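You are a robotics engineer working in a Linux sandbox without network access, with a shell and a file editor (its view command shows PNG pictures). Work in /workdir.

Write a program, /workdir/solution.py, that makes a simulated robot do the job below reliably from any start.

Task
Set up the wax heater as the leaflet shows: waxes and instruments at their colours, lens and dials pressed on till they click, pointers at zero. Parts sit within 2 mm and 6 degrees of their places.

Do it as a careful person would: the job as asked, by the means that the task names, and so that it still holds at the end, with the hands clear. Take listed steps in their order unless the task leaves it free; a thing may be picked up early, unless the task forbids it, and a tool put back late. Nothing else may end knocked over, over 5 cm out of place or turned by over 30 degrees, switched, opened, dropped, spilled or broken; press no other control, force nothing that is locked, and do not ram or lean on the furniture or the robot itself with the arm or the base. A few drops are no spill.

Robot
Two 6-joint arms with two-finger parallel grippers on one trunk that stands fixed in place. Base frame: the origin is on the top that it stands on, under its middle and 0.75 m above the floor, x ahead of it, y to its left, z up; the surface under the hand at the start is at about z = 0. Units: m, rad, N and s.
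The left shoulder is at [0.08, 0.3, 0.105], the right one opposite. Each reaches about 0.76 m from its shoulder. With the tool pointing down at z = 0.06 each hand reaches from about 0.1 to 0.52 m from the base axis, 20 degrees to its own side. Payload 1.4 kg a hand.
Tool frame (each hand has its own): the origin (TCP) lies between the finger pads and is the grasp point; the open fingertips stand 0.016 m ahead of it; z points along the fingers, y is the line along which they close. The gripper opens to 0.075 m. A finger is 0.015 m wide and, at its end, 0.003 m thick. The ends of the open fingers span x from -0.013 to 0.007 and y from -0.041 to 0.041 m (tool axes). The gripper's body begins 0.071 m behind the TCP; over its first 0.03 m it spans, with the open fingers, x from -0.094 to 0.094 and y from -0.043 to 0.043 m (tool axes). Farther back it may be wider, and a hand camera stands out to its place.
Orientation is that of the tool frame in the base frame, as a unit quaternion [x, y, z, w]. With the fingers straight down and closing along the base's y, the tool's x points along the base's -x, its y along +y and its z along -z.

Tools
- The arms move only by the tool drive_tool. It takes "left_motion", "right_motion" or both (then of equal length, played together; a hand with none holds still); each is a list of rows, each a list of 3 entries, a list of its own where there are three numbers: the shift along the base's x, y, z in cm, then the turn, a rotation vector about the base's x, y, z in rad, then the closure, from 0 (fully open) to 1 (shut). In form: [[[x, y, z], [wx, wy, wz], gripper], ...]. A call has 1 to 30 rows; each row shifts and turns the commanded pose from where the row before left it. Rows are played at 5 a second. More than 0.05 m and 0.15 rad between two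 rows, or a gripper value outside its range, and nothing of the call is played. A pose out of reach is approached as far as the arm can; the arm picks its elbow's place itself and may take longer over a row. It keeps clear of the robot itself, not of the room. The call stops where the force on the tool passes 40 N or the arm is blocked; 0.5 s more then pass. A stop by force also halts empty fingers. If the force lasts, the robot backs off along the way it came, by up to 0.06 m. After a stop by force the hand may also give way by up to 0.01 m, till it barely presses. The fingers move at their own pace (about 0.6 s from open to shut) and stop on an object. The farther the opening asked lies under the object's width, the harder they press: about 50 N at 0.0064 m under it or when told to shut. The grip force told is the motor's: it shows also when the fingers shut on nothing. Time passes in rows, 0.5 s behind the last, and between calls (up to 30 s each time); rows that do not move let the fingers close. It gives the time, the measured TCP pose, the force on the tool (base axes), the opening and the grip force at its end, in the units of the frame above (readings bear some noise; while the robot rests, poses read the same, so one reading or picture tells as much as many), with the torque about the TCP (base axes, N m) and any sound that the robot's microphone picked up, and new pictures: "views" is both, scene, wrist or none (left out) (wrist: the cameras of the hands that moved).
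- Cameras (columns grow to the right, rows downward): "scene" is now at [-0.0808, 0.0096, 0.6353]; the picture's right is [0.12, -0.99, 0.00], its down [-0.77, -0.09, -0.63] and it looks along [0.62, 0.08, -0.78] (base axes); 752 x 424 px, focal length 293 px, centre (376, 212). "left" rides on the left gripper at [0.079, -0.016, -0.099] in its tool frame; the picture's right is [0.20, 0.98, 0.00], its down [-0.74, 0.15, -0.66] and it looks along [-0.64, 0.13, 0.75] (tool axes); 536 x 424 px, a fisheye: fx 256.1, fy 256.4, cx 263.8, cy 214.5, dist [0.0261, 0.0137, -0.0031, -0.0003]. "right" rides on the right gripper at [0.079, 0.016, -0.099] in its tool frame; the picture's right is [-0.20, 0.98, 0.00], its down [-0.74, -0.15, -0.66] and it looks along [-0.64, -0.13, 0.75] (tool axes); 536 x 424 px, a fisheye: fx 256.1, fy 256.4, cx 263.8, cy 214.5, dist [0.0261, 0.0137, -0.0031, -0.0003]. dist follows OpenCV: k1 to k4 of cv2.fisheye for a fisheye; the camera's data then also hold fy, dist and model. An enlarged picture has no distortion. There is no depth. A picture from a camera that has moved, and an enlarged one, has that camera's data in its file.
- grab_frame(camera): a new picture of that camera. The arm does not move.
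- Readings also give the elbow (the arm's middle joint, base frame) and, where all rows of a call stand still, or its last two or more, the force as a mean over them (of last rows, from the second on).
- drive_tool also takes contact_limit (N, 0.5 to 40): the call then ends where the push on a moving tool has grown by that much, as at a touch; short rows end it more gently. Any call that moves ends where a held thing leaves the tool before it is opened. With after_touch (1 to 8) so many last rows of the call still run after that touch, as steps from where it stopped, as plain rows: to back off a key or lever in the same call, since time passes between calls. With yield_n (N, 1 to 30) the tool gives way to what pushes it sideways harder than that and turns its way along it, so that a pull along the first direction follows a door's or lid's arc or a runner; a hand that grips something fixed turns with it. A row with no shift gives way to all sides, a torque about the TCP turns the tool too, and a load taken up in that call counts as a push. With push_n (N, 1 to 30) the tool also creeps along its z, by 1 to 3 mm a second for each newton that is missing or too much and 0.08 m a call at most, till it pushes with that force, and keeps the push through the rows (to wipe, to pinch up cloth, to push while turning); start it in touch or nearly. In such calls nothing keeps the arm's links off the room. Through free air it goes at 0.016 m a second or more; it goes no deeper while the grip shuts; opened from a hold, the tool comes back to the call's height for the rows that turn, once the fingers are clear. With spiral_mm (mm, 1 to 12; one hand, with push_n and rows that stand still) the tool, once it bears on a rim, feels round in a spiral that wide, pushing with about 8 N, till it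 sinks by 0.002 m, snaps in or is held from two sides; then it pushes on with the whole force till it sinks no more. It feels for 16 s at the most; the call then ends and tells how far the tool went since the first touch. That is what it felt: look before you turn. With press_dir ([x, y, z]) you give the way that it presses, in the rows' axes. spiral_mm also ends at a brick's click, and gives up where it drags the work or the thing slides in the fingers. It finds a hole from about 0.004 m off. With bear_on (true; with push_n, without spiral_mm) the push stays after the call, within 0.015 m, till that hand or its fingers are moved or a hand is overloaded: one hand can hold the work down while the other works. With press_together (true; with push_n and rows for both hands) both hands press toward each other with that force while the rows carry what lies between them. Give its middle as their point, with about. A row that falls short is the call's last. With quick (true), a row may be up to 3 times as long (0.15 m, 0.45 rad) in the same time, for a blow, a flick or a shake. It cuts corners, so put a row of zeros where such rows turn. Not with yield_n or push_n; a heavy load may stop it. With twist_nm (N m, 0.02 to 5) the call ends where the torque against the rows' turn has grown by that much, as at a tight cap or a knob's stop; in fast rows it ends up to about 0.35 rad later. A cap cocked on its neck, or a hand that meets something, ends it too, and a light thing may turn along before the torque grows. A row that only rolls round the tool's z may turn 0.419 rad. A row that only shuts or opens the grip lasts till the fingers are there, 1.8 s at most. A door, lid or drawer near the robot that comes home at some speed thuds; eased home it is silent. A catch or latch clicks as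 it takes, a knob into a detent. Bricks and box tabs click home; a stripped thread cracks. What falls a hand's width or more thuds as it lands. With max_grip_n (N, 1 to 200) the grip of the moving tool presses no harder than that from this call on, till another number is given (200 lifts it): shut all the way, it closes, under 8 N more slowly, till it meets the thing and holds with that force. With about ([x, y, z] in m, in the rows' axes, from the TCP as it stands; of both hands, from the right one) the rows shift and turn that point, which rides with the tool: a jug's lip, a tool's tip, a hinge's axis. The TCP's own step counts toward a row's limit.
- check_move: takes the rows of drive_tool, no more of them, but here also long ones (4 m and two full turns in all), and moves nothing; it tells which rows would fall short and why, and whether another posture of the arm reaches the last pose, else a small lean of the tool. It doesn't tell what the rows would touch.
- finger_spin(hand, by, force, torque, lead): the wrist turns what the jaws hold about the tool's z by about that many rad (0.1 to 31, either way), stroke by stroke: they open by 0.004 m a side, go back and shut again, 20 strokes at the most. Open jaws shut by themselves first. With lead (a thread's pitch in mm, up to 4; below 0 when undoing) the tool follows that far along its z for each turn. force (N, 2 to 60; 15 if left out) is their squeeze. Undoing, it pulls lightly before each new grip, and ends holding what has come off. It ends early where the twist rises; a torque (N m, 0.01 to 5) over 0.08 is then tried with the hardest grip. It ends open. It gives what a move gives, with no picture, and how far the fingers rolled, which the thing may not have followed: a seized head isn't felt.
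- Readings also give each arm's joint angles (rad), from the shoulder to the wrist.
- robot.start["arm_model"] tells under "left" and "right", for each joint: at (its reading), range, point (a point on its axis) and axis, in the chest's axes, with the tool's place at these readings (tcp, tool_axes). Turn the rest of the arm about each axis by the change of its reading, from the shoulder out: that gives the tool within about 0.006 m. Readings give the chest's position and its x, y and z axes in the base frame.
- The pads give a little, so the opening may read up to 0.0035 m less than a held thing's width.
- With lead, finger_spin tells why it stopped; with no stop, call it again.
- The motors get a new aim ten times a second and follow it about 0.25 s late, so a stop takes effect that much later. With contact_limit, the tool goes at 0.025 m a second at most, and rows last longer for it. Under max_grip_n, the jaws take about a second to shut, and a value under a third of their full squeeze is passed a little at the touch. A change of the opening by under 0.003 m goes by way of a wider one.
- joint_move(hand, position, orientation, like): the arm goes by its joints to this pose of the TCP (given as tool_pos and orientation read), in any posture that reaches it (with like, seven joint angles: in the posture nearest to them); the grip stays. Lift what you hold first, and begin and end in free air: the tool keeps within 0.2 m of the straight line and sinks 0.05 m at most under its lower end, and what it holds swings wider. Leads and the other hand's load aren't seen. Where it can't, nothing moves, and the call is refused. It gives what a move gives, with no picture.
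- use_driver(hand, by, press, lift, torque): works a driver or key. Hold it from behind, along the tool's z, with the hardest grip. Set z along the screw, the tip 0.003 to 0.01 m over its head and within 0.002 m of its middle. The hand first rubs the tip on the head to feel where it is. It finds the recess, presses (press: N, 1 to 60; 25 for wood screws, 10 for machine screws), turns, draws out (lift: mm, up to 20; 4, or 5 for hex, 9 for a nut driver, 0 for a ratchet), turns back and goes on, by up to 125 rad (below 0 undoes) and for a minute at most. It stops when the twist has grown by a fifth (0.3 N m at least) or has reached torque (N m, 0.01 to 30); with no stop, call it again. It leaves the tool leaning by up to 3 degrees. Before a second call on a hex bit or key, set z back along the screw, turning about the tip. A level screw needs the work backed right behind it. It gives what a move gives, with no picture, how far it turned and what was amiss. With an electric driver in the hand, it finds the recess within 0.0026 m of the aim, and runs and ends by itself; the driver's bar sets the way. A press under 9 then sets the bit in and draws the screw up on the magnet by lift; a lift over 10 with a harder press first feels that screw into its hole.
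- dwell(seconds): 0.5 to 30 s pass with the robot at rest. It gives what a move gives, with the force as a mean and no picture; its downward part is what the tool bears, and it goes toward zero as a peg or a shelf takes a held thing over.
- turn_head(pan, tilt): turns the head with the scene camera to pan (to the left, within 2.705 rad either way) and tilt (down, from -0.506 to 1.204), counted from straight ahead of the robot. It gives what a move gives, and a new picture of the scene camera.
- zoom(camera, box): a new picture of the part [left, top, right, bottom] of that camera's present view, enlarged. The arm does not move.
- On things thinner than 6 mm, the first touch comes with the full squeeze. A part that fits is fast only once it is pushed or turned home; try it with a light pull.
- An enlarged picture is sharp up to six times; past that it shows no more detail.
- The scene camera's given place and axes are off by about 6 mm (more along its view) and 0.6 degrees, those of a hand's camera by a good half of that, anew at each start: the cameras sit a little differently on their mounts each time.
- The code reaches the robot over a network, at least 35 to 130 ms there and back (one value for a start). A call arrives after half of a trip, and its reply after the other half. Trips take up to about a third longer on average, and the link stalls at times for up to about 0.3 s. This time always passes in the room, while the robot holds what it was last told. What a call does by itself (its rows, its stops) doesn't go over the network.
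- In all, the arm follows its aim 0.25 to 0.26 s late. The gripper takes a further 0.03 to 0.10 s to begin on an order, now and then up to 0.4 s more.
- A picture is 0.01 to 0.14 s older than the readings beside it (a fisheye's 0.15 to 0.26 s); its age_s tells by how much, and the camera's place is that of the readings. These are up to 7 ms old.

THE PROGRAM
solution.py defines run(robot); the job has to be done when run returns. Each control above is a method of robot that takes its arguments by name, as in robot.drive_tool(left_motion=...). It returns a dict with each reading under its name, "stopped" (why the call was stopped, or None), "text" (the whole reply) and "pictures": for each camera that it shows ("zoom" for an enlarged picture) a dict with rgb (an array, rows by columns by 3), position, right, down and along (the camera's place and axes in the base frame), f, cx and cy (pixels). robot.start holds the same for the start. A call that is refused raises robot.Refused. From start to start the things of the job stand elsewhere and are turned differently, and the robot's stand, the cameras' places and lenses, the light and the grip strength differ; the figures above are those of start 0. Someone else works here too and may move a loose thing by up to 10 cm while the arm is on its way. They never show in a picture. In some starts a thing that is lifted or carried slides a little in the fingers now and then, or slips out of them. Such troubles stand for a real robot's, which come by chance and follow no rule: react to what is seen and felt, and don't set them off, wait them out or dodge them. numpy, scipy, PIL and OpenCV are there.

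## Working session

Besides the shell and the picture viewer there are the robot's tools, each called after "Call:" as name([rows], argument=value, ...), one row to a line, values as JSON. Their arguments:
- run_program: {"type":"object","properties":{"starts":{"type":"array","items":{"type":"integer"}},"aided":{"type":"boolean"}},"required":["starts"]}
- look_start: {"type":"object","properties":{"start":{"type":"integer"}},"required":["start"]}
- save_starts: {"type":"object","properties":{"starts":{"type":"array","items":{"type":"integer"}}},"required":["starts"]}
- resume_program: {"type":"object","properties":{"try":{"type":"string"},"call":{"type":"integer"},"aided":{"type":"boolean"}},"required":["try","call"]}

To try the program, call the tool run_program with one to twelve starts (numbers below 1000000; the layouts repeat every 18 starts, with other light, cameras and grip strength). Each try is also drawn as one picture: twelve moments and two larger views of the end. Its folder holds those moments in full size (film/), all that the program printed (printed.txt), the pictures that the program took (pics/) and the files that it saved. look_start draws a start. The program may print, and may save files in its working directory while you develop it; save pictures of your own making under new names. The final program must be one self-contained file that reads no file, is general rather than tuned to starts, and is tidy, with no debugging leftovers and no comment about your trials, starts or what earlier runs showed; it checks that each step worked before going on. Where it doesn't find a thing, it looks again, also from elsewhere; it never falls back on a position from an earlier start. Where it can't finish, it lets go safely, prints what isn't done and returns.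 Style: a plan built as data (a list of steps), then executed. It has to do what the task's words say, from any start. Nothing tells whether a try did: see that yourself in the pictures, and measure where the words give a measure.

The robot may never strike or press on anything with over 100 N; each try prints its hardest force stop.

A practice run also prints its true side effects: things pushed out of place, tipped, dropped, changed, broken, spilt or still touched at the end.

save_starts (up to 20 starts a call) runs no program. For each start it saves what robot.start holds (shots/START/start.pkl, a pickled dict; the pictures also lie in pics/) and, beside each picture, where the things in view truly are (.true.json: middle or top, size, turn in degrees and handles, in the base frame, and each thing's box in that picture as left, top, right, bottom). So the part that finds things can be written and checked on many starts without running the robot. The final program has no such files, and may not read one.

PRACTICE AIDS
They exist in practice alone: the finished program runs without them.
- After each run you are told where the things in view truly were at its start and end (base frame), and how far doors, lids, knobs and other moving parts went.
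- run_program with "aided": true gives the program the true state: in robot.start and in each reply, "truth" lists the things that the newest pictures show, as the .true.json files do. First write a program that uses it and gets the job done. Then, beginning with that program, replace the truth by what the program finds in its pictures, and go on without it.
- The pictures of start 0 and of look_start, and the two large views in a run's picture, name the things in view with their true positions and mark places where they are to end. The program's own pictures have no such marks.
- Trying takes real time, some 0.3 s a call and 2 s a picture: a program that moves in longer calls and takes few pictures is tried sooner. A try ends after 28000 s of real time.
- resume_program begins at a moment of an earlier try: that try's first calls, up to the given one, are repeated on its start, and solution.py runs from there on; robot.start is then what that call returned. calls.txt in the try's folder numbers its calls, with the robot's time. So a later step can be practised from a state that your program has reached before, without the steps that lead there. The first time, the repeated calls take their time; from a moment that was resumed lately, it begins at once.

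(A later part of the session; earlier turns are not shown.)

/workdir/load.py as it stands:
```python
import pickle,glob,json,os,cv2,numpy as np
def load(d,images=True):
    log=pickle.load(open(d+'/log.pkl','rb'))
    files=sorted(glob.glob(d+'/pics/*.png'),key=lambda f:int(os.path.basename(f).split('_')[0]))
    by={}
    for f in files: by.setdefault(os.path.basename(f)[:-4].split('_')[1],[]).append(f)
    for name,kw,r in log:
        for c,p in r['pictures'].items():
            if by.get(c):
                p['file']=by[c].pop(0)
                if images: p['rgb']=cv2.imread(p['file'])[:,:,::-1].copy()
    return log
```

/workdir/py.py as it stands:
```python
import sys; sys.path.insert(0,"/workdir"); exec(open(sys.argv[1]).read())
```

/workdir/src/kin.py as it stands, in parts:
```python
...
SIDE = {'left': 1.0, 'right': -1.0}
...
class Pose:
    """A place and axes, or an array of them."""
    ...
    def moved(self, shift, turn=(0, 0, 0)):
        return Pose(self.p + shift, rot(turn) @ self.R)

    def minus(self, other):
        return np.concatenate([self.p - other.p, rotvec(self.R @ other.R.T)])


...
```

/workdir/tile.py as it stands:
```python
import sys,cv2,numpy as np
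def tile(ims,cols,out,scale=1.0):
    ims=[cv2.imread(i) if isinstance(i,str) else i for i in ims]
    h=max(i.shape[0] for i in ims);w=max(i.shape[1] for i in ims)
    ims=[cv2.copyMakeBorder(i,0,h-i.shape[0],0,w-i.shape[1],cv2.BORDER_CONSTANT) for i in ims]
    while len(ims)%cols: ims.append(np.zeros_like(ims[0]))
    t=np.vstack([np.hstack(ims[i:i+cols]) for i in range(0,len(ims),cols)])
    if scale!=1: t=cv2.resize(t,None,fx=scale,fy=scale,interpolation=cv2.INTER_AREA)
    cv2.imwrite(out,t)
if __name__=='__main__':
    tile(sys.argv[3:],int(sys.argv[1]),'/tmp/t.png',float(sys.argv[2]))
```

```bash
cd /workdir; cat src/survey.py; cat lib.py
```

```text
# ---------------------------------------------------------------- finding things
SURE = 0.6


def chroma_of(rgb):
    log = np.log(rgb + 4.0)
    return log[..., ::2] - log[..., 1:2]


def has_colour(chroma, colour, most=0.4):
    """Where no other known colour is clearly nearer than this one."""
    def apart(c, values):
        return np.hypot(values[..., 0] - c[0], values[..., 1] - c[1]) / (0.6 + np.hypot(*c))

    own = apart(CHROMA[colour], chroma)
    like = own < most
    like[like] = own[like] <= np.min([apart(c, chroma[like]) for c in (*CHROMA.values(), TABLE_CHROMA * 1.4, (0, 0))], 0) + 0.04
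    return like


def heater_body(pose):
    return Solid(pose @ Pose(Z * DECK / 2), HEATER_HALF)


class Chart:
    """A view redrawn as a map of a level square, for finding patches of colour."""
    CELL = 0.002

    def __init__(self, view, level, centre=(0.36, 0.0), half=(0.38, 0.9)):
        self.view, self.level = view, level
        x, y = (np.arange(c - h, c + h, self.CELL) for c, h in zip(centre, half))
        self.points = np.dstack([*np.meshgrid(x, y, indexing='ij'), np.full((len(x), len(y)), level + 0.012)])
        self.px = view.project(self.points)
        self.free = view.shows(self.points, self.px)
        self.rgb = sample(view.blurred(1 if view.f[0] < 3000 * np.linalg.norm(view.p - [*centre, 0]) else 4), self.px)
        self.chroma = chroma_of(self.rgb) - view.cast
        usual = cv2.medianBlur(self.rgb.astype(np.uint8), 51)
        self.change = np.log(self.rgb + 8) - np.log(usual + 8.0)

    def cover(self, solids, grow=2):
        """Takes what these solids hide out of the search."""
        mask = self.view.blank()
        for solid in solids:
            self.view.paint(mask, solid.corners(), grow)
        self.free &= sample(mask, self.px) == 0

    def keep_off(self, solids):
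        for solid in solids:
            self.free &= solid.distance(self.points) > 0.025

    def patch(self, colour):
        """How much each cell looks like that colour."""
        if colour == 'steel':
            like = np.tanh(np.linalg.norm(self.change, axis=2) / 0.2) ** 2
        elif colour == 'dark':
            like = (self.change.mean(2) < -0.4) & (np.linalg.norm(self.chroma, axis=2) < 0.4)
        else:
            like = has_colour(self.chroma, colour)
        return (like * self.free).astype(np.float32)

    def spots(self, colour, size, least, most):
        """The middles of the strongest patches of that colour and size."""
        heap = cv2.GaussianBlur(self.patch(colour), (0, 0), 0.4 * size / self.CELL)
        heap -= 0.5 * cv2.GaussianBlur(heap, (0, 0), 0.8 * size / self.CELL)
        found = []
        while len(found) < most and heap.max() > 0.7 * least:
            i, j = np.unravel_index(heap.argmax(), heap.shape)
            found.append(self.points[i, j])
            cv2.circle(heap, (int(j), int(i)), int(1.1 * size / self.CELL), 0, -1)
        return found

    def block(self, mask, half, border):
        """The pose of the rectangle that mask fills best while leaving a border around it empty."""
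        best, size = (-1, None), mask.shape[::-1]
        inner, outer = ((2 * np.round(np.add(half, b)[::-1] / self.CELL) + 1).astype(int) for b in (0, border))
        for angle in range(-12, 13, 2):
            M = cv2.getRotationMatrix2D((size[0] / 2, size[1] / 2), -angle, 1)
            turned = cv2.warpAffine(mask.astype(np.float32), M, size)
            full, all_round = (cv2.boxFilter(turned, -1, tuple(k), normalize=False, borderType=cv2.BORDER_CONSTANT) for k in (inner, outer))
            _, score, _, at = cv2.minMaxLoc(1.6 * full - 0.6 * all_round)
            j, i = cv2.invertAffineTransform(M) @ [*at, 1]
            best = max(best, (score, Pose(self.points[0, 0] * [1, 1, 0] + np.array([i, j, 0]) * self.CELL, rot(Z * np.radians(angle)))), key=lambda b: b[0])
        return best[1]


def pointed(view, pose):
    """The dial's pose, turned about its axis to where the picture shows its pointer."""
    a = np.radians(np.arange(0, 360, 4))
    line = np.linspace(0.003, 0.0095, 6)[:, None, None] * np.column_stack([-np.sin(a), np.cos(a), 0 * a]) + Z * DIAL.height
    light = np.sort(sample(view.blurred(1), view.project(pose @ line)).mean(2), 0)[1:4].mean(0)
    return Pose(pose.p, pose.R @ rot(Z * a[np.argmax(light + np.roll(light, 1) + np.roll(light, -1))]))


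def fit_part(view, kind, poses, reach, info, screens=(), keep=1, held=False):
    """The best fit of a part near any of these poses."""
    fit = Fit(view, kind.whole if held else kind.shape, screens).near(poses, reach, info, keep)
    if kind is DIAL:
        turned = copy.copy(fit).run(pointed(view, fit.pose), info, 5)
        fit = max(fit, turned, key=lambda f: f.score)
    return fit


def purity(fit, kind):
    """The share of the fitted part's inside that has the part's colour."""
    view = fit.view
    P, u, n, tones = fit.lay(fit.pose)
    marked = (tones == fit.tones[MARKED]).all(1)
    if kind.colour == 'steel' or not marked.any():
        return float(kind.colour == 'steel')
    at = (u + n * 0.002 * fit.scale(fit.pose.p))[marked]
    inside = sample(view.blurred(1), at[None])[0]
    chroma = chroma_of(inside) - view.cast
    if kind.colour == 'dark':
        return float(((inside.mean(1) < 0.55 * np.percentile(view.rgb[::8, ::8], 80)) & (np.linalg.norm(chroma, axis=1) < 0.45)).mean())
    return float(has_colour(chroma, kind.colour, 0.6).mean())


def fit_resting(view, kind, poses, reach, room, screens, doubt, keep=1):
    """The best fit of a part that lies about; one that may well lie flat is taken to. doubt is that of the view's height."""
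    fit = fit_part(view, kind, poses, reach, spread((0.03, 0.03, doubt + 0.001), 0.1), screens, keep)
    R, middle = kind.settled(fit.pose.R), fit.pose @ kind.middle
    prior = kind.resting(middle, R, room.level(middle))
    start = prior.moved(middle - prior @ kind.middle)
    level = copy.copy(fit).run(start, spread((0.03, 0.03, doubt), (0.012, 0.012, 0.2)), max(5.0, 0.002 * fit.scale(middle)), prior)
    uneven = len({room.level(p) for p in prior @ (kind.hull[::2] * 1.2)}) > 1
    fit.score -= 0.04 if uneven else 0.15
    fit = max(fit, level, key=lambda f: f.score)
    fit.is_level = fit is level
    overturned = fit.pose.up[2] < (0.5 if kind in (POT, LID, LENS) else -0.5) and kind not in PLUGS
    fit.score *= min(1.0, 0.3 + purity(fit, kind)) * min(1.0, 0.25 + fit.seen) * (1.0 if not overturned else 0.9 if kind is LENS else 0.75)
    return fit


def find_at(view, kind, point, room, screens, upright, doubt):
    """The best fit of a part that rests where the view shows point."""
    ray, level = unit(point - view.p), room.level(point)
    poses = []
    for R in kind.attitudes(upright):
        middle = kind.resting(point, R, level) @ kind.middle
        poses.append(kind.resting(view.p + ray * (middle[2] - view.p[2]) / ray[2], R, level))
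    reach = 0.03 if kind.height > 0.1 or kind is STAND else 0.024 if kind is POT else 0.008
    return fit_resting(view, kind, poses, reach, room, screens, doubt, 2)


def find_parts(chart, wanted, room, screens, doubt):
    """Looks for so many parts of each kind, standing and lying."""
    found = []
    for kind in (k for k in STOCK if wanted.get(k)):
        spots = chart.spots(kind.colour, kind.blot, 0.2, 3 * wanted[kind] + (6 if kind.colour in ('dark', 'steel') else 1))
        for upright in (True, False):
            sure = [p for p in found if p.kind is kind and p.score > SURE and kind not in PLUGS + [LENS, STAND]]
            if len(sure) < wanted[kind]:
                fits = [find_at(chart.view, kind, point, room, screens, upright, doubt) for point in spots]
                found += [Part(kind, f.pose, f.score, True) for f in fits if f.score > 0.5]
                found = distinct(found, wanted, chart.view.p)
        chart.cover([s for p in found if p.kind is kind and p.score > SURE for s in p.solids()], 3)
    return found


def distinct(parts, wanted, eye):
    """The best of these finds that neither stand in one another's place nor hide behind one another."""
    kept = []
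    for part in sorted(parts, key=lambda p: -p.score - 0.15 * (p.kind is STAND)):
        sight = part.middle + np.linspace(-0.02, 0.06, 41)[:, None] * unit(eye - part.middle)
        clash = any(s.distance(sight).min() < 0 for other in kept for s in other.solids() if other.kind not in INSTRUMENTS)
        clash |= any(s.distance(other.middle) < 0.003 for other in kept for s in part.solids())
        if not clash and sum(p.kind is part.kind for p in kept) < wanted.get(part.kind, 0):
            kept.append(part)
    return kept


def find_heater(view):
    """The heater, from pairs of its coloured wells or bars."""
    chart = Chart(view, DECK - 0.012)
    spots = [(x, p) for x, colour in zip(WELL_X, WAXES) for size in (0.03, 0.008) for p in chart.spots(colour, size, 0.2, 4)]
    poses = []
    for xa, a in spots:
        for xb, b in spots:
            if xb - xa > 0.1 and abs(np.linalg.norm(b - a) - (xb - xa)) < 0.008:
                R = rot(Z * np.arctan2(b[1] - a[1], b[0] - a[0]))
                poses += [Pose(a - R @ [xa, y, DECK], R) for y in (WELL_Y, -0.0285)]
    return Fit(view, HeaterShape()).near(poses, 0.008, spread(0.015, 0.04), 3) if poses else None


PLATE = Marks([segment((*a, 0.002), (*b, 0.002), 0.002, MARKED) for a, b in (
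    ((-0.035, 0.025), (-0.035, -0.023)), ((-0.029, -0.03), (0.029, -0.03)), ((0.035, -0.023), (0.035, 0.025)))], [DARK_TONE])


def true_eye(view, heater):
    """The scene camera's place, set right by the arms' base plates and by the heater standing flat."""
    given = Pose(view.p, view.R)
    sightings = [(given, spread(0.007, 0.011)), heater.sighting(flat(heater.pose), spread((1, 1, 0.001), (0.008, 0.008, 1)))]
    for hand, s in SIDE.items():
        end = Pose(foot(hand) - s * Y * 0.07, rot(Z * np.pi * (s < 0)))
        plate = Fit(view, PLATE).near([end], 0.025, spread(0.01, 0.01))
        if plate.score > 0.6:
            sightings.append(plate.sighting(end, spread(0.0005, 0.1)))
    step = np.linalg.solve(sum(info for _, info in sightings), sum(info @ eye.minus(given) for eye, info in sightings))
    return given.moved(step[:3], step[3:])


def find_furniture(chart, table):
    """The two square mats, and the leaflet as a leaning board with its prop."""
    light = chart.rgb.mean(2) / np.median(chart.rgb.mean(2)[table])
    neutral = (np.linalg.norm(chart.chroma - (-0.015, 0.03), axis=2) < 0.11) & chart.free
    on_table = spread((0.02, 0.02, 1e-4), (1e-3, 1e-3, 0.05))
    square = Marks([rectangle(-0.13, 0.13, -0.13, 0.13, MAT, 0.006, 0)], [step_tone((118, 120, 124), (185, 172, 146))])
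    grey, mats = neutral & (light > 0.4) & (light < 0.92), []
    for _ in range(2):
        pose = Fit(chart.view, square).near([chart.block(grey, (0.13, 0.13), 0.02)], 0.012, on_table).pose
        mats.append(Solid(pose, (0.13, 0.13, MAT)))
        neutral &= mats[-1].distance(chart.points) > 0.015
        grey &= neutral
    edge = Marks([segment((0, 0.21, 0.001), (0, -0.21, 0.001), 0.005, 0), segment((0, -0.21, 0), (0.035, -0.21, 0.1), 0.004, 0),
                  segment((0.035, 0.21, 0.1), (0, 0.21, 0), 0.004, 0)], [[-2, 0, 6, 0, 1]])
    pose = chart.block(neutral & (chart.points[..., 0] > 0.42), (0.06, 0.215), 0.03)
    poses = [pose @ Pose((x, 0, 0), rot(Z * a)) for x in (-0.06, -0.1) for a in np.radians((-3, -1.5, 0, 1.5, 3))]
    pose = Fit(chart.view, edge).near(poses, 0.03, on_table, 2).pose
    board = pose @ Pose(Z * 0, rot(Y * 0.33)) @ Pose((0.006, 0, 0.15))
    return mats, [Solid(board, (0.008, 0.213, 0.155)), Solid(pose @ Pose((0.16, 0, 0)), (0.06, 0.21, 0.28))]


def table_cast(view):
    """The scene camera's colour cast, from the table top between the arms."""
    near = Chart(view, -0.012, (0.17, 0), (0.07, 0.25))
    return np.median(near.chroma[near.free], 0) + view.cast - TABLE_CHROMA


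def find_sides(chart, table):
    """Blocks that stand for the next table on the left and for the wall on the right."""
    table = cv2.morphologyEx(table.astype(np.uint8), cv2.MORPH_OPEN, np.ones((7, 7))) > 0
    rows = [i for i in range(0, len(table), 4) if table[i].any()]
    sides = []
    for s, height in ((1, 0.05), (-1, 1.0)):
        ends = chart.view.on_level(np.array([chart.px[i][table[i]][::-s][0] for i in rows]), 0.0)
        sides.append(Solid(Pose(Y * s * (np.percentile(s * ends[:, 1], 80) + 0.5)), (2, 0.5, height)))
    return sides


def chart_room(view, room, arms):
    """Finds what the scene camera's view shows of the heater and the furniture; gives the rest as a chart."""
    view.cast = table_cast(view)
    heater = find_heater(view)
    if heater is None or heater.score < 0.45:
        return None
    given, eye = Pose(view.p, view.R), true_eye(view, heater)
    view.p, view.R = eye.p, eye.R
    room.heater = flat(eye @ given.inv @ heater.pose)
    chart = Chart(view, 0.004)
    chart.cover([heater_body(room.heater)] + BASES + BASE_PLATES + arms)
    if not room.sides:
        table = (np.linalg.norm(chart.chroma - TABLE_CHROMA, axis=2) < 0.08) & chart.free
        room.sides = find_sides(chart, table)
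        chart.keep_off(room.sides)
        room.mats, room.fixed = find_furniture(chart, table)
    chart.keep_off(room.sides)
    chart.cover(room.fixed[:1])
    return chart
import sys,os
sys.path.insert(0,'/workdir')
from load import load
from tile import tile
for f in 'kin cam fit turned shapes parts survey space arm plan'.split():
    if os.path.exists(f'/workdir/src/{f}.py'): exec(compile(open(f'/workdir/src/{f}.py').read(),f'/workdir/src/{f}.py','exec'))
np.set_printoptions(precision=4,suppress=True,linewidth=170)
def draw(fit,pose=None,scale=1,im=None,col=(0,255,0),rad=6):
    if im is None: im=cv2.resize(fit.view.rgb[:,:,::-1],None,fx=scale,fy=scale,interpolation=cv2.INTER_CUBIC).copy()
    P,u,n,t=fit.lay(pose or fit.pose,2000)
    for a in u: cv2.circle(im,tuple(np.round(((a+.5)*scale-.5)*8).astype(int)),rad,col,-1,cv2.LINE_AA,3)
    return im
def pano(d):
    log=load(d if '/' in str(d) else f'/workdir/runs/008_start{d}')
    return stitch([View(r['pictures']['zoom']) for a,k,r in log if a=='zoom' and k['camera']=='scene'][:6],900),log
def say(*a): pass
def keep(*a): pass
def kept(d):
    import pickle
    def un(x):
        if isinstance(x,tuple): return Pose(x[1],x[2]) if len(x)==3 and isinstance(x[0],str) and x[0]=='Pose' else tuple(un(y) for y in x)
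        return x
    return [un(k) for k in pickle.load(open(d+'/kept.pkl','rb'))]
```

```bash
cd /workdir; ls runs/011_start2 | head -20; wc runs/011_start2/out.txt; head -150 runs/011_start2/out.txt | cut -c1-170
```

```text
calls.txt
film
film.png
kept.pkl
log.pkl
out.txt
pics
printed.txt
solution.py
  396  3948 21572 runs/011_start2/out.txt
[3] fingers left 0.869 [-0.6 -2.  -3.4  0.2 -0.5  0.3]
[4] fingers right 0.867 [-0.8  2.2  2.9 -0.4  0.2 -0.3]
[6] fingers left 0.862 [-0.9 -2.  -2.9  0.2 -0.5  0.3]
[7] fingers right 0.856 [-0.9  2.2  3.  -0.4  0.2 -0.3]
[14] survey stan:0.84(187,-490,1.0) lens:0.97(181,-279,1.0) inst:0.96(454,-410,1.0) inst:0.95(455,-480,1.0) inst:0.93(454,-339,1.0) plug:0.92(165,290,1.0) dial:0.92(262,-
[16]   heater 0.916 1 [-10.   15.  -14.9  18.   64.8  -1.1]
[18]   heater 0.959 0.988 [-1.6 -1.2 -2.3 10.6 19.5 -5.4]
[20]   heater 0.925 1 [  0.5   0.8   5.  -18.1  -7.8   4.4]
[20] calibrated left [ 41.6 -13.4   6.5 -43.8  49.7  13.3] [ 0.  -0.1]
[23]   heater 0.914 0.913 [ -1.1  15.4   4.6   7.3 -28.1  98.7]
[25]   heater 0.901 0.964 [-0.   1.2  0.5 -0.4  1.2 -3.8]
[27]   heater 0.92 0.953 [ 2.5 -3.7  0.9  0.  -7.5 -0.8]
[27] calibrated right [-21.1  13.7  -3.2  20.2  12.   74. ] [ 0.  -0.1]
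[27] STEP pot in the red well 40.7
[27]  move left 2.78 last [415.   84.7   8. ] [19, 19]
[31]   locate pot 0.749 [ 3.7 -4.6 -2.2 16.8 24.4 -4.7] 0.999
[34]   locate pot 0.737 [-0.4 -0.8  0.8  3.3 -2.8  0.9] 1
[36]   settle [-0.9  0.9 -0.2  1.1  6.1  0.3]
[37]   settle [ 1.3  0.   0.2 -3.6 -5.3 -2. ]
[38]   settle [-0.  -0.5  0.1  1.5  3.7  2.7]
[39]   gripped 35 19.3 [ 0.2 -0.3 -0.1  1.9  3.5  0.8]
[41]   hold 0.873 [ -0.4  -0.   -2.4  -5.4 -28.6   1.8] 35
[43]   hold 0.879 [ 0.  -0.   0.   1.1  0.4 -0.4] 35
[44]   heater 0.933 0.834 [ 0.4 -2.   4.  -5.3 -6.9 -1.1]
[45]   settle [ 1.5 -1.8  1.8 -9.5 -4.1 -0.1]
[46]   settle [-0.9  0.2  0.9  0.5  1.9 -1.9]
[47]   hold 0.894 [-0.   0.1 -0.1 -0.6 -1.2  0.2] 35
[48]   heater 0.921 0.837 [ 0.1 -1.9  2.9 -4.  -5.1 -1.5]
[49]   settle [ 0.9 -0.2  1.5 -2.6  1.9 -0.8]
[50]   settle [-0.2 -0.5  1.3 -3.7  0.1 -0.6]
[51]   settle [-1.3 -2.1  0.4 -4.9 -1.5 -0.4]
[52]   down 16 [ 0.1  0.4 16.4 -1.5  1.9 -3. ] [0.5, -1.3, -0.6] None
[53]   down -4 [-0.1  0.1 -0.3 -2.3  0.1 -2.8] [1.2, -0.8, 3.5] None
[57]   heater 0.907 0.883 [ 1.2 -1.2  1.9 -2.4 -7.3 -0.1]
[58]   inspect 0.66 [ -1.3  -0.6  -1.2 -38.4  23.6   0. ]
[58] STEP pot in the pink well 85.5
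[58]  move left 3.84 last [348.6 132.8   7.7] [29, 29]
[61]   locate pot 0.759 [  5.7  -0.4  -3.6   4.4  14.8 -12.3] 1
[64]   locate pot 0.72 [ 0.5 -0.1 -0.7 -0.8 -8.6  2.4] 1
[66]   settle [-1.  -1.4 -0.  -0.5  1.7 -4. ]
[67]   settle [ 0.9  0.9  0.6 -3.1 -2.9  1.6]
[68]   settle [ 0.   0.2 -0.1 -0.   3.2  2.5]
[69]   gripped 35 18.7 [ 0.   0.3 -0.2  0.   3.2  2.5]
[71]   hold 0.887 [  0.1   0.2  -2.9  -8.  -23.3   4.4] 35
[73]   hold 0.786 [  0.4   0.1  -0.6 -10.2  23.2   5.9] 35
[74]   heater 0.955 0.82 [ -0.3  -2.3   2.4 -10.6  -7.6   1. ]
[75]   settle [  0.9  -1.3   4.3 -11.   -5.   -1.7]
[76]   settle [-0.5 -1.3  0.1 -6.5 -0.3 -1.3]
[77]   hold 0.901 [ -0.5  -0.1   0.6   9.8 -24.2  -5.4] 35
[78]   heater 0.953 0.819 [-1.9 -2.2  1.5 -7.6 -1.9 -0.2]
[79]   settle [ 0.7 -1.4  2.7 -8.9 -1.9 -1. ]
[80]   settle [ 0.3 -0.7  0.3 -2.7 -0.7 -4.1]
[81]   settle [ 0.9 -1.2  1.3 -4.7 -6.2  0.7]
[82]   down 16 [-0.2 -0.2 16.2 -3.3 -0.9  0.2] [0.6, -1.5, 0.0] None
[83]   down -4 [ 0.3 -0.1  0.4 -0.9 -7.  -0.3] [0.2, 0.1, 3.1] None
[87]   heater 0.915 0.867 [ -0.7  -1.5   1.2  -7.  -11.   -0.9]
[88]   inspect 0.678 [-0.   1.2 -2.   1.  34.   0. ]
[88] STEP pot in the blue well 128
[88]  move right 2.78 last [152.1 184.3  -0.4] [19, 19]
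[92]   locate pot 0.975 [ 5.4  6.6  2.  21.  -0.3 -0.5] 1
[95]   locate pot 0.972 [ 1.3 -0.4  0.2  0.1 -0.5 -0.5] 1
[97]   settle [ 4.  -0.2 -9.2  5.8  1.8  2.5]
[98]   settle [ 4.  -0.2 -9.2  5.8  1.8  2.5]
[99]   settle [ 4.1 -0.2 -9.1  5.8  1.8  2.5]
[100]   gripped 34.7 18.1 [ 4.8  0.1 -5.1 11.5  3.7  5.8]
[102]   hold 0.703 [  0.1  -0.2   7.5 -10.3  15.1   3.9] 34.7
[104]   hold 0.908 [  0.8   0.3  -2.8   4.9 -22.5  -1.8] 34.7
[105]   heater 0.887 0.766 [-0.9 -1.8 -1.6 -5.   3.7 -1.2]
[106]   settle [10.9 -0.3 -5.7 19.4 -8.9  5.4]
[107]   settle [  9.6   0.5  -2.9  21.3 -12.6   1.5]
[108]   settle [  7.6   0.5  -2.5  13.6 -11.4   4.5]
[109]   hold 0.914 [-0.  -0.  -0.   1.3  0.1 -0.5] 34.7
[110]   heater 0.872 0.735 [-0.2 -1.6 -1.3 -2.2 -1.8 -1. ]
[111]   settle [ 10.9   0.   -5.4  21.7 -11.2   5.4]
[112]   settle [ 10.6   0.6  -2.6  19.4 -12.1   6.9]
[113]   settle [  6.5  -0.5  -3.2  13.5 -12.1   1.8]
[114]   down 16 [ -7.7  -6.5  22.7 -16.8  -3.2  -6.9] [1.1, -0.2, 0.4] None
[115]   down -4 [  0.3   4.6  17.   38.2 -42.  -12.2] [0.8, -1.1, 3.0] None
[119]   heater 0.851 0.777 [ 0.2 -0.8 -0.4 -3.9 -2.6 -0.2]
[120]   inspect 0.1 [-2.9  6.7 -2.1 69.7 67.3  0.1]
[120] STEP pot in the green well 176
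[120]  move right 5.34 last [282.3 226.2   7.6] [39, 40]
[123]   locate pot 0.756 [ 7.1  6.1 -1.9  3.7  6.4  1.3] 1
[126]   locate pot 0.752 [ 0.4 -0.6 -0.2  0.3 -1.2  1.9] 1
[128]   settle [10.4 -0.6 -5.6 14.7  7.3  8. ]
[129]   settle [ 8.7  0.8 -1.4 22.1  5.1  7.7]
[130]   settle [ 4.8  0.7 -1.1 13.2  4.8  1.3]
[131]   gripped 35.3 20.6 [ 4.8  0.7 -0.7 16.   6.4  5. ]
[133]   hold 0.794 [-1.8 -0.   0.3 -8.8 -1.8  7.4] 35.3
[135]   hold 0.893 [  0.2   0.2  -1.8   6.6 -37.   -5.1] 35.3
[136]   heater 0.824 0.556 [ 0.5 -3.7  0.6 -5.  -2.9 -5. ]
[137]   settle [12.1  0.1 -4.7 19.3 -8.  10.2]
[138]   settle [ 8.7  1.  -6.4 13.7 -1.1  7.3]
[139]   settle [ 8.5  1.6 -4.6 13.8  1.2  9.8]
[140]   hold 0.769 [-0.1 -0.   0.1 -0.3 -0.3  0.2] 35.3
[141]   heater 0.782 0.493 [-0.7 -2.   0.3 -3.7 -1.2 -0.2]
[142]   settle [12.1  0.1 -5.3 21.7 -6.  12.6]
[143]   settle [ 8.2  0.1 -6.1 14.9  3.3  9.1]
[144]   settle [ 6.7  1.1 -5.4 11.3  2.8 13. ]
[145]   down 16 [ -9.9  -4.9  22.  -14.7  -0.  -12.2] [1.0, -0.5, 1.1] None
[146]   down -4 [ -1.1  -0.    8.1   0.6 -34.8 -12.6] [0.5, 0.3, -0.2] None
[150]   heater 0.791 0.593 [  0.1  -1.2   1.1  -4.3 -10.   -0.2]
[151]   inspect 0.849 [-0.4  0.6 -0.7 -7.8 -0.3 -0. ]
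[151] STEP red wax in its pot 224
[151]  move left 5.35 last [165.3 290.3  -0.1] [19, 19]
[155]   locate plug 0.702 [ 4.2  0.3  0.6 11.  36.6  0.1] 0.999
[158]   locate plug 0.698 [-0.3 -0.   0.4  2.9 -1.3  1.9] 0.999
[160]   settle [-0.4 -0.3 -0.3 -1.6 -1.8 -1.6]
[161]   gripped 25.8 18.9 [-0.1  0.  -0.4 -0.3 -3.3  0.3]
[163]   hold 0.842 [  0.2   0.3  -0.1 -14.5 -10.2  -5.4] 25.8
[166]   hold 0.808 [-0.2 -0.   0.3  0.7 -0.2  0.2] 25.8
[167]   heater 0.521 0.549 [ -1.5  -0.8  -0.5 -17.1  94.7  -6.8]
[168]   settle [ 0.8 -0.3  0.5  2.   1.8  0. ]
[169]   hold 0.602 [-0.   0.1  0.2  0.1  0.8  0. ] 25.8
[170]   heater 0.483 0.564 [ -2.9  -0.2  -2.2  -5.2 113.   -0.6]
[170] TROUBLE the heater is not where it was
[180] TROUBLE the heater is not in sight
[187] TROUBLE the heater is not in sight
[194] TROUBLE the heater is not in sight
[201] TROUBLE the heater is not in sight
[201] NOT DONE red wax in its pot
[201] STEP pink wax in its pot 276
[201]  move right 11.8 relay [212.7  79.8  14. ] [41, 40]
[204]   locate plug 0.627 [ -0.4   4.6  -1.4  -0.5  22.5 -22.3] -0.00216
[206]   settle [  9.6  -0.8  -5.5  11.  -11.4   5.2]
[207]   settle [ 6.1  1.  -7.1  8.9 -7.1 10.7]
[208]   settle [ 4.1  2.9 -5.2 14.4 -3.1 12.6]
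[209]   gripped 25.5 18.5 [ 4.1  3.5 -5.2 17.  -2.4 11.3]
[211]   hold 0.785 [ -1.1   1.4   6.5 -46.4  17.5 -53.4] 25.5
[213]   hold 0.673 [ -0.6   0.    0.5 -13.8  -9.  -16.2] 25.5
[217]  move right 2.37 last [248.9  42.    8.1] [0, 0]
[220]   locate plug 0.747 [-12.4  -0.   -1.   -3.1   9.5   0.3] 1
[220]  move right 2.36 last [236.8  42.2   7.1] [0, 0]
[223]   locate plug 0.747 [-1.4  1.1  0.3  0.6  0.7  0.2] 1
[225]   settle [ 10.1  -0.2  -5.7  -0.5 -19.3   1.1]
[226]   settle [  5.9  -0.   -4.3   1.5 -13.9   1. ]
[227]   settle [ 4.3  1.7 -0.5  6.9 -5.4 -1. ]
[228]   gripped 25.8 19.1 [ 4.8  1.9 -0.5 10.  -8.6 -1.7]
[230]   hold 0.678 [ -3.7  -0.1   1.9 -14.4  -3.1  -0.1] 25.8
[232]   hold 0.758 [ 0.2  0.1 -0.4 -9.4  0.  -0. ] 25.8
[233]   heater 0.807 0.578 [-2.2  0.6 -1.6  3.1  8.1 -2.1]
[234]   settle [ 10.8  -0.   -6.   -6.7 -16.   -0.2]
[235]   settle [ 6.7  1.2 -5.2 -3.8 -5.9 -1.9]
[236]   settle [ 3.3  0.6 -4.7 -5.9  1.   2.6]
[237]   hold 0.753 [ 0.   0.   0.3 -8.2 17.9  0.1] 25.8
[238]   heater 0.812 0.588 [-2.1  1.1 -1.1  2.1  7.1  1. ]
[239]   settle [ 10.2  -0.9  -6.1  -8.7 -14.3  -3.2]
[240]   settle [ 6.3 -0.1 -5.  -8.1 -7.2  1.1]
[241]   settle [ 2.9  0.9 -3.9 -3.1 -1.   2.4]
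[242]   down 30 [-6.3 -7.4 35.5 -5.2 13.7 -1.1] [1.8, 0.2, 0.8] None
```

View /workdir/runs/011_start2/film.png

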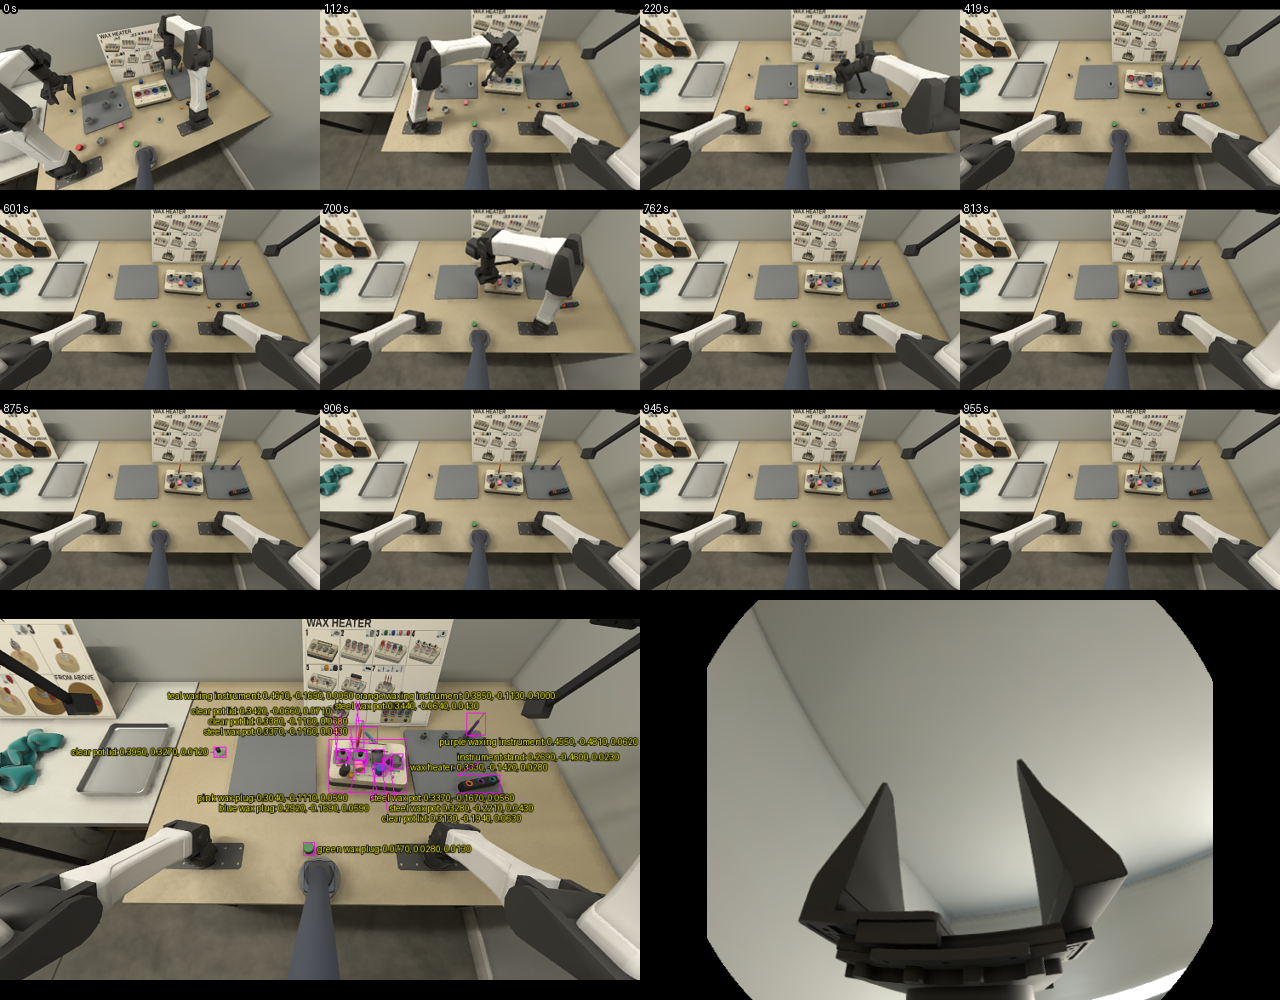

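```bash
cd /workdir; cat > /tmp/a.py <<'E'
from lib import *
import pickle
log=pickle.load(open('runs/011_start2/log.pkl','rb'))
def rd(r,h): return Pose(r[h+'_tool_pos'],Rotation.from_quat(r[h+'_orientation']).as_matrix())
cmd={h:rd(log[0][2],h) for h in SIDE}
np.set_printoptions(precision=1)
for i,(a,k,r) in enumerate(log[:135]):
    if a=='drive_tool':
        for h in SIDE:
            if h+'_motion' in k:
                for s,w,c in k[h+'_motion']: cmd[h]=cmd[h].moved(np.array(s)/100,w)
                if h=='right' or i<30: print(i,h,len(k[h+'_motion']),cmd[h].minus(rd(r,h))*1000,r['stopped'],np.array(r[h+'_wrist_force']), np.array(r[h+'_tool_pos'])*1000)
for i in (21,22,90,91,97): print(i,log[i][2]['text'][:700])
E
python3 py.py /tmp/a.py
```

```text
1 left 14 [ 1.   1.5  2.4  2.8 -8.5  5.7] None [ 0.1  1.  -2.1] [259.  298.5 497.6]
1 right 14 [ -1.9   1.4   1.9   5.7 -11.3   2.8] None [-0.5 -0.1 -2.5] [ 261.9 -301.4  498.1]
2 left 3 [ 1.4  0.4  0.2 -0.  -0.  -2.8] None [0.4 0.3 0.1] [258.6 299.6 499.8]
2 right 3 [-0.8  0.9  0.1  1.4 -0.   1.4] None [ 0.2  0.  -1.2] [ 260.8 -300.9  499.9]
5 left 3 [ 1.4  0.4  0.2 -0.  -0.   0. ] None [0.1 0.6 0.1] [258.6 299.6 499.8]
5 right 3 [-0.8  0.4 -0.8  1.4 -0.   1.4] None [ 0.8 -0.7  0.3] [ 260.8 -300.4  500.8]
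15 left 13 [-2.3 -0.3 -2.9  8.3 13.  -2.8] None [0.7 0.8 0. ] [245.9   3.1 182.9]
17 left 4 [ 3.2 -1.8 -0.3 -0.9  3.1 -8.2] None [-2.2  1.3 -1.7] [345.1  36.2 176.7]
19 left 8 [-0.9 -0.1 -0.7 10.5 -3.6  6.4] None [-0.4  2.6 -2.2] [187.4 -71.5 171.8]
21 left 16 [-2.   4.1  1.4  4.2 -8.5 15.6] None [ 0.1 -1.5 -1.8] [262.  295.9 498.6]
22 right 12 [-1.3 -1.2 -3.4 -7.1  8.1  0.2] None [-0.5 -0.3 -1. ] [ 234.3 -198.5  183.4]
24 right 3 [ 0.4  0.7 -1.9  0.7 -1.  -6.6] None [ 0.5 -0.6  0.3] [ 210.5 -145.8  183.7]
26 right 8 [ 1.6 -0.3  0.6  1.6  2.2  3.5] None [-1.8 -0.4 -2.1] [ 269.3 -234.3  181.9]
28 right 13 [  0.4   1.1   4.8   2.8 -11.3   2.8] None [-0.3 -0.1 -0.2] [ 259.6 -301.1  495.2]
29 left 13 [ -2.6  -0.3  -5.3   0.2  13.  -13.3] None [ 0.6 -0.4  1.4] [411.8  99.6 100.7]
90 right 22 [-1.2 -1.1 -1.5 -4.7 -2.1  4.8] None [-0.3 -0.2 -0.3] [144.7 187.7  99.4]
91 right 1 [-0.4 -1.7 -1.4 -4.9 -3.8 -1.3] None [0.6 0.3 0.2] [143.9 188.3  99.3]
93 right 1 [ 2.2 -0.  -0.4 -1.  -0.1 -1.8] None [0.6 3.6 2.1] [146.8 192.1 100.4]
94 right 1 [ 1.7  0.1  0.3 -0.8  2.7 -1.3] None [0.9 1.  0.1] [147.3 192.   99.7]
96 right 1 [ 2.3 -0.2  2.7  7.2  0.4 -0.4] None [-0.5 -2.2 -0.1] [147.9 192.   82.5]
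97 right 10 [ 4.1 -0.  -9.1  5.9  1.4  2.6] None [0.3 0.  0.3] [145.9 192.3  59.3]
98 right 8 [  6.5  -0.5 -10.1   7.2   2.7   4. ] None [0.  0.4 0.9] [145.9 192.3  59.3]
99 right 8 [  8.9  -0.9 -11.    8.6   3.9   5.5] None [0.6 0.3 0.7] [145.8 192.3  59.2]
100 right 1 [ 9.6 -0.6 -7.  14.4  5.6  8.9] None [0.7 0.  0.5] [145.1 192.   55.2]
101 right 6 [ 9.3  0.5 -4.6 11.8  4.3  2.6] None [0.6 2.7 0. ] [135.8 191.  109.8]
103 right 18 [10.7 -1.3 -7.6 22.2  1.7  5.3] None [-0.6  0.4  0.4] [ 318.5 -164.6  128.8]
106 right 8 [11.1 -0.2 -5.4 18.7 -9.5  5.8] None [-0.4 -0.2 -1.5] [ 320.3 -165.5  108.8]
107 right 8 [ 11.2   0.2  -4.3  23.8 -10.9   3.7] None [ 0.2  0.4 -1. ] [ 321.7 -166.3  106. ]
108 right 8 [11.3 -0.1 -5.2 19.9 -9.5  8.2] None [0.6 0.4 0.2] [ 323.7 -166.3  105.7]
111 right 8 [ 11.    0.2  -5.1  21.  -11.7   5.9] None [1.4 0.6 0.1] [ 320.4 -166.4  103.4]
112 right 8 [12.   0.1 -4.3 21.4 -9.9  9. ] None [-0.1 -0.4 -1.7] [ 320.7 -166.9  100.6]
113 right 8 [ 10.8  -0.8  -5.1  21.  -12.7   5.4] None [-0.1 -0.2 -0.8] [ 324.8 -165.8  101.3]
114 right 2 [ 9.9  0.1 -6.5 14.7 -7.9  7.3] None [ 1.1 -0.2  0.4] [ 321.6 -166.3   95.8]
115 right 3 [  0.1  -3.3 -21.   -8.   55.4  12.8] None [ 0.8 -1.1  3. ] [ 331.6 -162.9   90.3]
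116 right 3 [ 5.7 -0.2 -5.2 20.7 12.6  3.4] None [ 2.5  0.3 -0.4] [ 325.9 -162.7   95.5]
117 right 1 [ 9.7 -0.7 -4.7 20.2 -3.3  4.7] None [ 0.3  0.  -0.6] [ 321.9 -162.2   95. ]
118 right 6 [ 10.2   0.   -3.5  12.  -10.4   6.2] None [-0.9 -0.9 -1.2] [ 309.6 -160.4  148.4]
121 right 15 [ 10.3   1.2 -11.5  11.9   8.5   7.8] None [1.2 2.2 1.7] [265.  225.6 121.9]
122 right 1 [ 10.8   0.8 -10.6  11.2   6.4   5.6] None [-0.3 -0.6 -0.7] [264.5 226.  121. ]
124 right 1 [10.5  0.1 -8.7 12.   6.5  7.6] None [0.7 1.9 1.4] [272.6 232.7 117.3]
125 right 1 [10.4  0.2 -8.4 12.   6.5  7.6] None [-0.7 -1.1 -1.3] [272.7 232.6 117. ]
127 right 1 [10.9 -0.6 -8.5 15.4  4.  10.6] None [ 0.8 -0.4  0.9] [272.6 233.  101.9]
128 right 11 [10.5 -0.5 -5.5 14.4  6.4  8.4] None [-1.1 -2.1 -1.3] [272.9 233.2  63.9]
129 right 9 [11.2 -0.2 -5.6 18.5  6.7 10.5] None [-0.1 -0.1 -0.4] [274.7 231.8  59.7]
130 right 9 [ 9.9 -1.3 -7.4 10.3  7.3  6.4] None [0.  1.9 0.2] [278.6 232.   59.4]
131 right 1 [ 9.9 -1.3 -7.  13.   8.8 10.2] None [0.9 1.5 0.8] [278.6 232.   59. ]
132 right 6 [11.1  2.1 -0.5 26.6 -1.7  7. ] None [-0.6 -3.1 -2.5] [267.1 229.6 109.5]
134 right 22 [ 11.5   0.9  -6.   20.4 -13.9  12.6] None [0.8 0.1 1. ] [ 314.6 -222.8  120. ]
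21 clock: 33.7
left_tool_pos: [0.262, 0.2959, 0.4986]
left_orientation: [0.004, 0.71, -0.007, 0.704]
left_wrist_force: [0.1, -1.5, -1.8]
left_torque: [-0.05, -0.04, -0.01]
left_grip_width: 0.075
left_grip_force: 0.1
left_joint angles: [0.042, -0.656, 0.0, 1.318, 0.918, 1.599, 0.005]
left_elbow: [-0.0811, 0.3061, 0.314]
right_tool_pos: [0.2608, -0.3005, 0.5008]
right_orientation: [0.0, 0.707, -0.001, 0.707]
right_wrist_force: [-0.6, -0.3, -1.0]
right_torque: [-0.01, -0.01, -0.01]
right_grip_width: 0.0748
right_grip_force: 0.0
right_joint angles: [-0.005, -0.658, 0.0, 1.314, 0.915, 1.566, -0.002]
right_elbow: [-0.0809, -0.299, 0.3139]
left joints allow a turn about the tool's z of: [1.92, -1.92]

22 clock: 36.8
left_tool_pos: [0.2618, 0.2964, 0.4988]
left_orientation: [0.003, 0.71, -0.006, 0.704]
left_wrist_force: [-0.1, -0.7, -1.0]
left_torque: [-0.01, -0.02, 0.03]
left_grip_width: 0.075
left_grip_force: 0.0
left_joint angles: [0.042, -0.656, 0.0, 1.316, 0.918, 1.602, 0.005]
left_elbow: [-0.0811, 0.3061, 0.314]
right_tool_pos: [0.2343, -0.1985, 0.1834]
right_orientation: [-0.257, 0.957, 0.036, 0.13]
right_wrist_force: [-0.5, -0.3, -1.0]
right_torque: [0.06, 0.03, 0.0]
right_grip_width: 0.0748
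right_grip_force: 0.0
right_joint angles: [0.525, -0.316, 0.0, 1.843, 1.344, 1.569, 0.002]
right_elbow: [0.006, -0.3311, 0.3559]
right joints allow a turn about the tool's z of: [2.269, -2.269]
ch
90 clock: 137.8
left_tool_pos: [0.2602, 0.2968, 0.502]
left_orientation: [0.0, 0.706, -0.002, 0.708]
left_wrist_force: [-0.3, 0.6, 1.0]
left_torque: [0.0, -0.02, -0.04]
left_grip_width: 0.044
left_grip_force: 0.0
left_joint angles: [0.075, -0.656, 0.0, 1.307, 0.918, 1.642, 0.003]
left_elbow: [-0.081, 0.3112, 0.3141]
right_tool_pos: [0.1447, 0.1877, 0.0994]
right_orientation: [-0.632, 0.752, 0.119, 0.145]
right_wrist_force: [-0.3, -0.2, -0.3]
right_torque: [-0.05, -0.02, 0.01]
right_grip_width: 0.0748
right_grip_force: 0.0
right_joint angles: [1.4, 0.74, 0.0, 0.916, 1.108, 1.576, 0.0]
right_elbow: [0.0938, -0.1051, 0.3]
right joints allow a turn about the tool's z of: [2.094, -2.094]
chest posit
91 clock: 139.1
left_tool_pos: [0.2602, 0.2968, 0.502]
left_orientation: [0.0, 0.706, -0.003, 0.708]
left_wrist_force: [-0.3, 0.6, 0.5]
left_mean force: [0.12, 0.31, 0.85]
left_torque: [-0.03, -0.02, 0.01]
left_grip_width: 0.044
left_grip_force: 0.1
left_joint angles: [0.075, -0.656, 0.0, 1.307, 0.918, 1.642, 0.003]
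left_elbow: [-0.081, 0.3112, 0.3141]
right_tool_pos: [0.1439, 0.1883, 0.0993]
right_orientation: [-0.634, 0.75, 0.12, 0.144]
right_wrist_force: [0.6, 0.3, 0.2]
right_mean force: [-0.28, -0.44, -0.09]
right_torque: [0.0, 0.0, -0.01]
right_grip_width: 0.0669
right_grip_force: 0.0
right_joint angles: [1.401, 0.744, 0.0, 0.909, 1.112, 1.574, -0.002]
right_elbow: [0.0931, -0.104, 0.2989]
97 clock: 143.5
left_tool_pos: [0.2602, 0.2968, 0.5019]
left_orientation: [0.0, 0.707, -0.002, 0.708]
left_wrist_force: [0.1, -0.2, 0.2]
left_torque: [0.02, 0.0, 0.03]
left_grip_width: 0.044
left_grip_force: 0.1
left_joint angles: [0.075, -0.656, 0.0, 1.307, 0.918, 1.642, 0.003]
left_elbow: [-0.0809, 0.3109, 0.3141]
right_tool_pos: [0.1459, 0.1923, 0.0593]
right_orientation: [-0.632, 0.751, 0.121, 0.15]
right_wrist_force: [0.3, 0.0, 0.3]
right_torque: [-0.05, 0.0, 0.01]
right_grip_width: 0.0669
right_grip_force: 0.0
right_joint angles: [1.401, 0.737, 0.0, 1.082, 0.934, 1.578, 0.0]
right_elbow: [0.0931, -0.1051, 0.3007]
right hand out of reach, approached as far as the arm can: row 3 (row 3: the
```

```bash
cd /workdir; cat > /tmp/a.py <<'E'
from lib import *
import pickle
log=pickle.load(open('runs/011_start2/log.pkl','rb'))
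import re,collections
C=collections.Counter()
for i,(a,k,r) in enumerate(log):
    t=r.get('text','')
    ex=[l for l in t.split('\n') if not re.match(r'(clock|left_|right_|left joints|right joints|chest|head pan|$)',l)]
    ex=[l for l in ex if not l.startswith('pict')]
    if ex and a!='zoom': print(i,a,' | '.join(ex)[:420])
print(log[97][2].keys())
E
python3 py.py /tmp/a.py | head -60
```

```text
97 drive_tool right hand out of reach, approached as far as the arm can: row 3 (row 3: the arm would meet the other arm; short by 0.01 m and 0.017 rad)
98 drive_tool right hand out of reach, approached as far as the arm can: row 1 (row 1: the arm would meet the other arm; short by 0.007 m and 0.017 rad)
99 drive_tool right hand out of reach, approached as far as the arm can: row 1 (row 1: the arm would meet the other arm; short by 0.007 m and 0.017 rad)
278 drive_tool right hand out of reach, approached as far as the arm can: row 9 (row 9: the arm would meet the robot's body; short by 0.009 m and 0.0 rad)
603 drive_tool stopped in row 8 (right hand): the held thing left the tool; the commanded pose is now the measured one
dict_keys(['stopped', 'text', 'clock', 'left_tool_pos', 'left_orientation', 'left_wrist_force', 'left_torque', 'left_grip_width', 'left_grip_force', 'left_joint angles', 'left_elbow', 'right_tool_pos', 'right_orientation', 'right_wrist_force', 'right_torque', 'right_grip_width', 'right_grip_force', 'right_joint angles', 'right_elbow', 'right hand out of reach, approached as far as the arm can', "right joints allow a turn about the tool's z of", 'chest position', 'chest axes', 'head pan, tilt', 'pictures'])
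```

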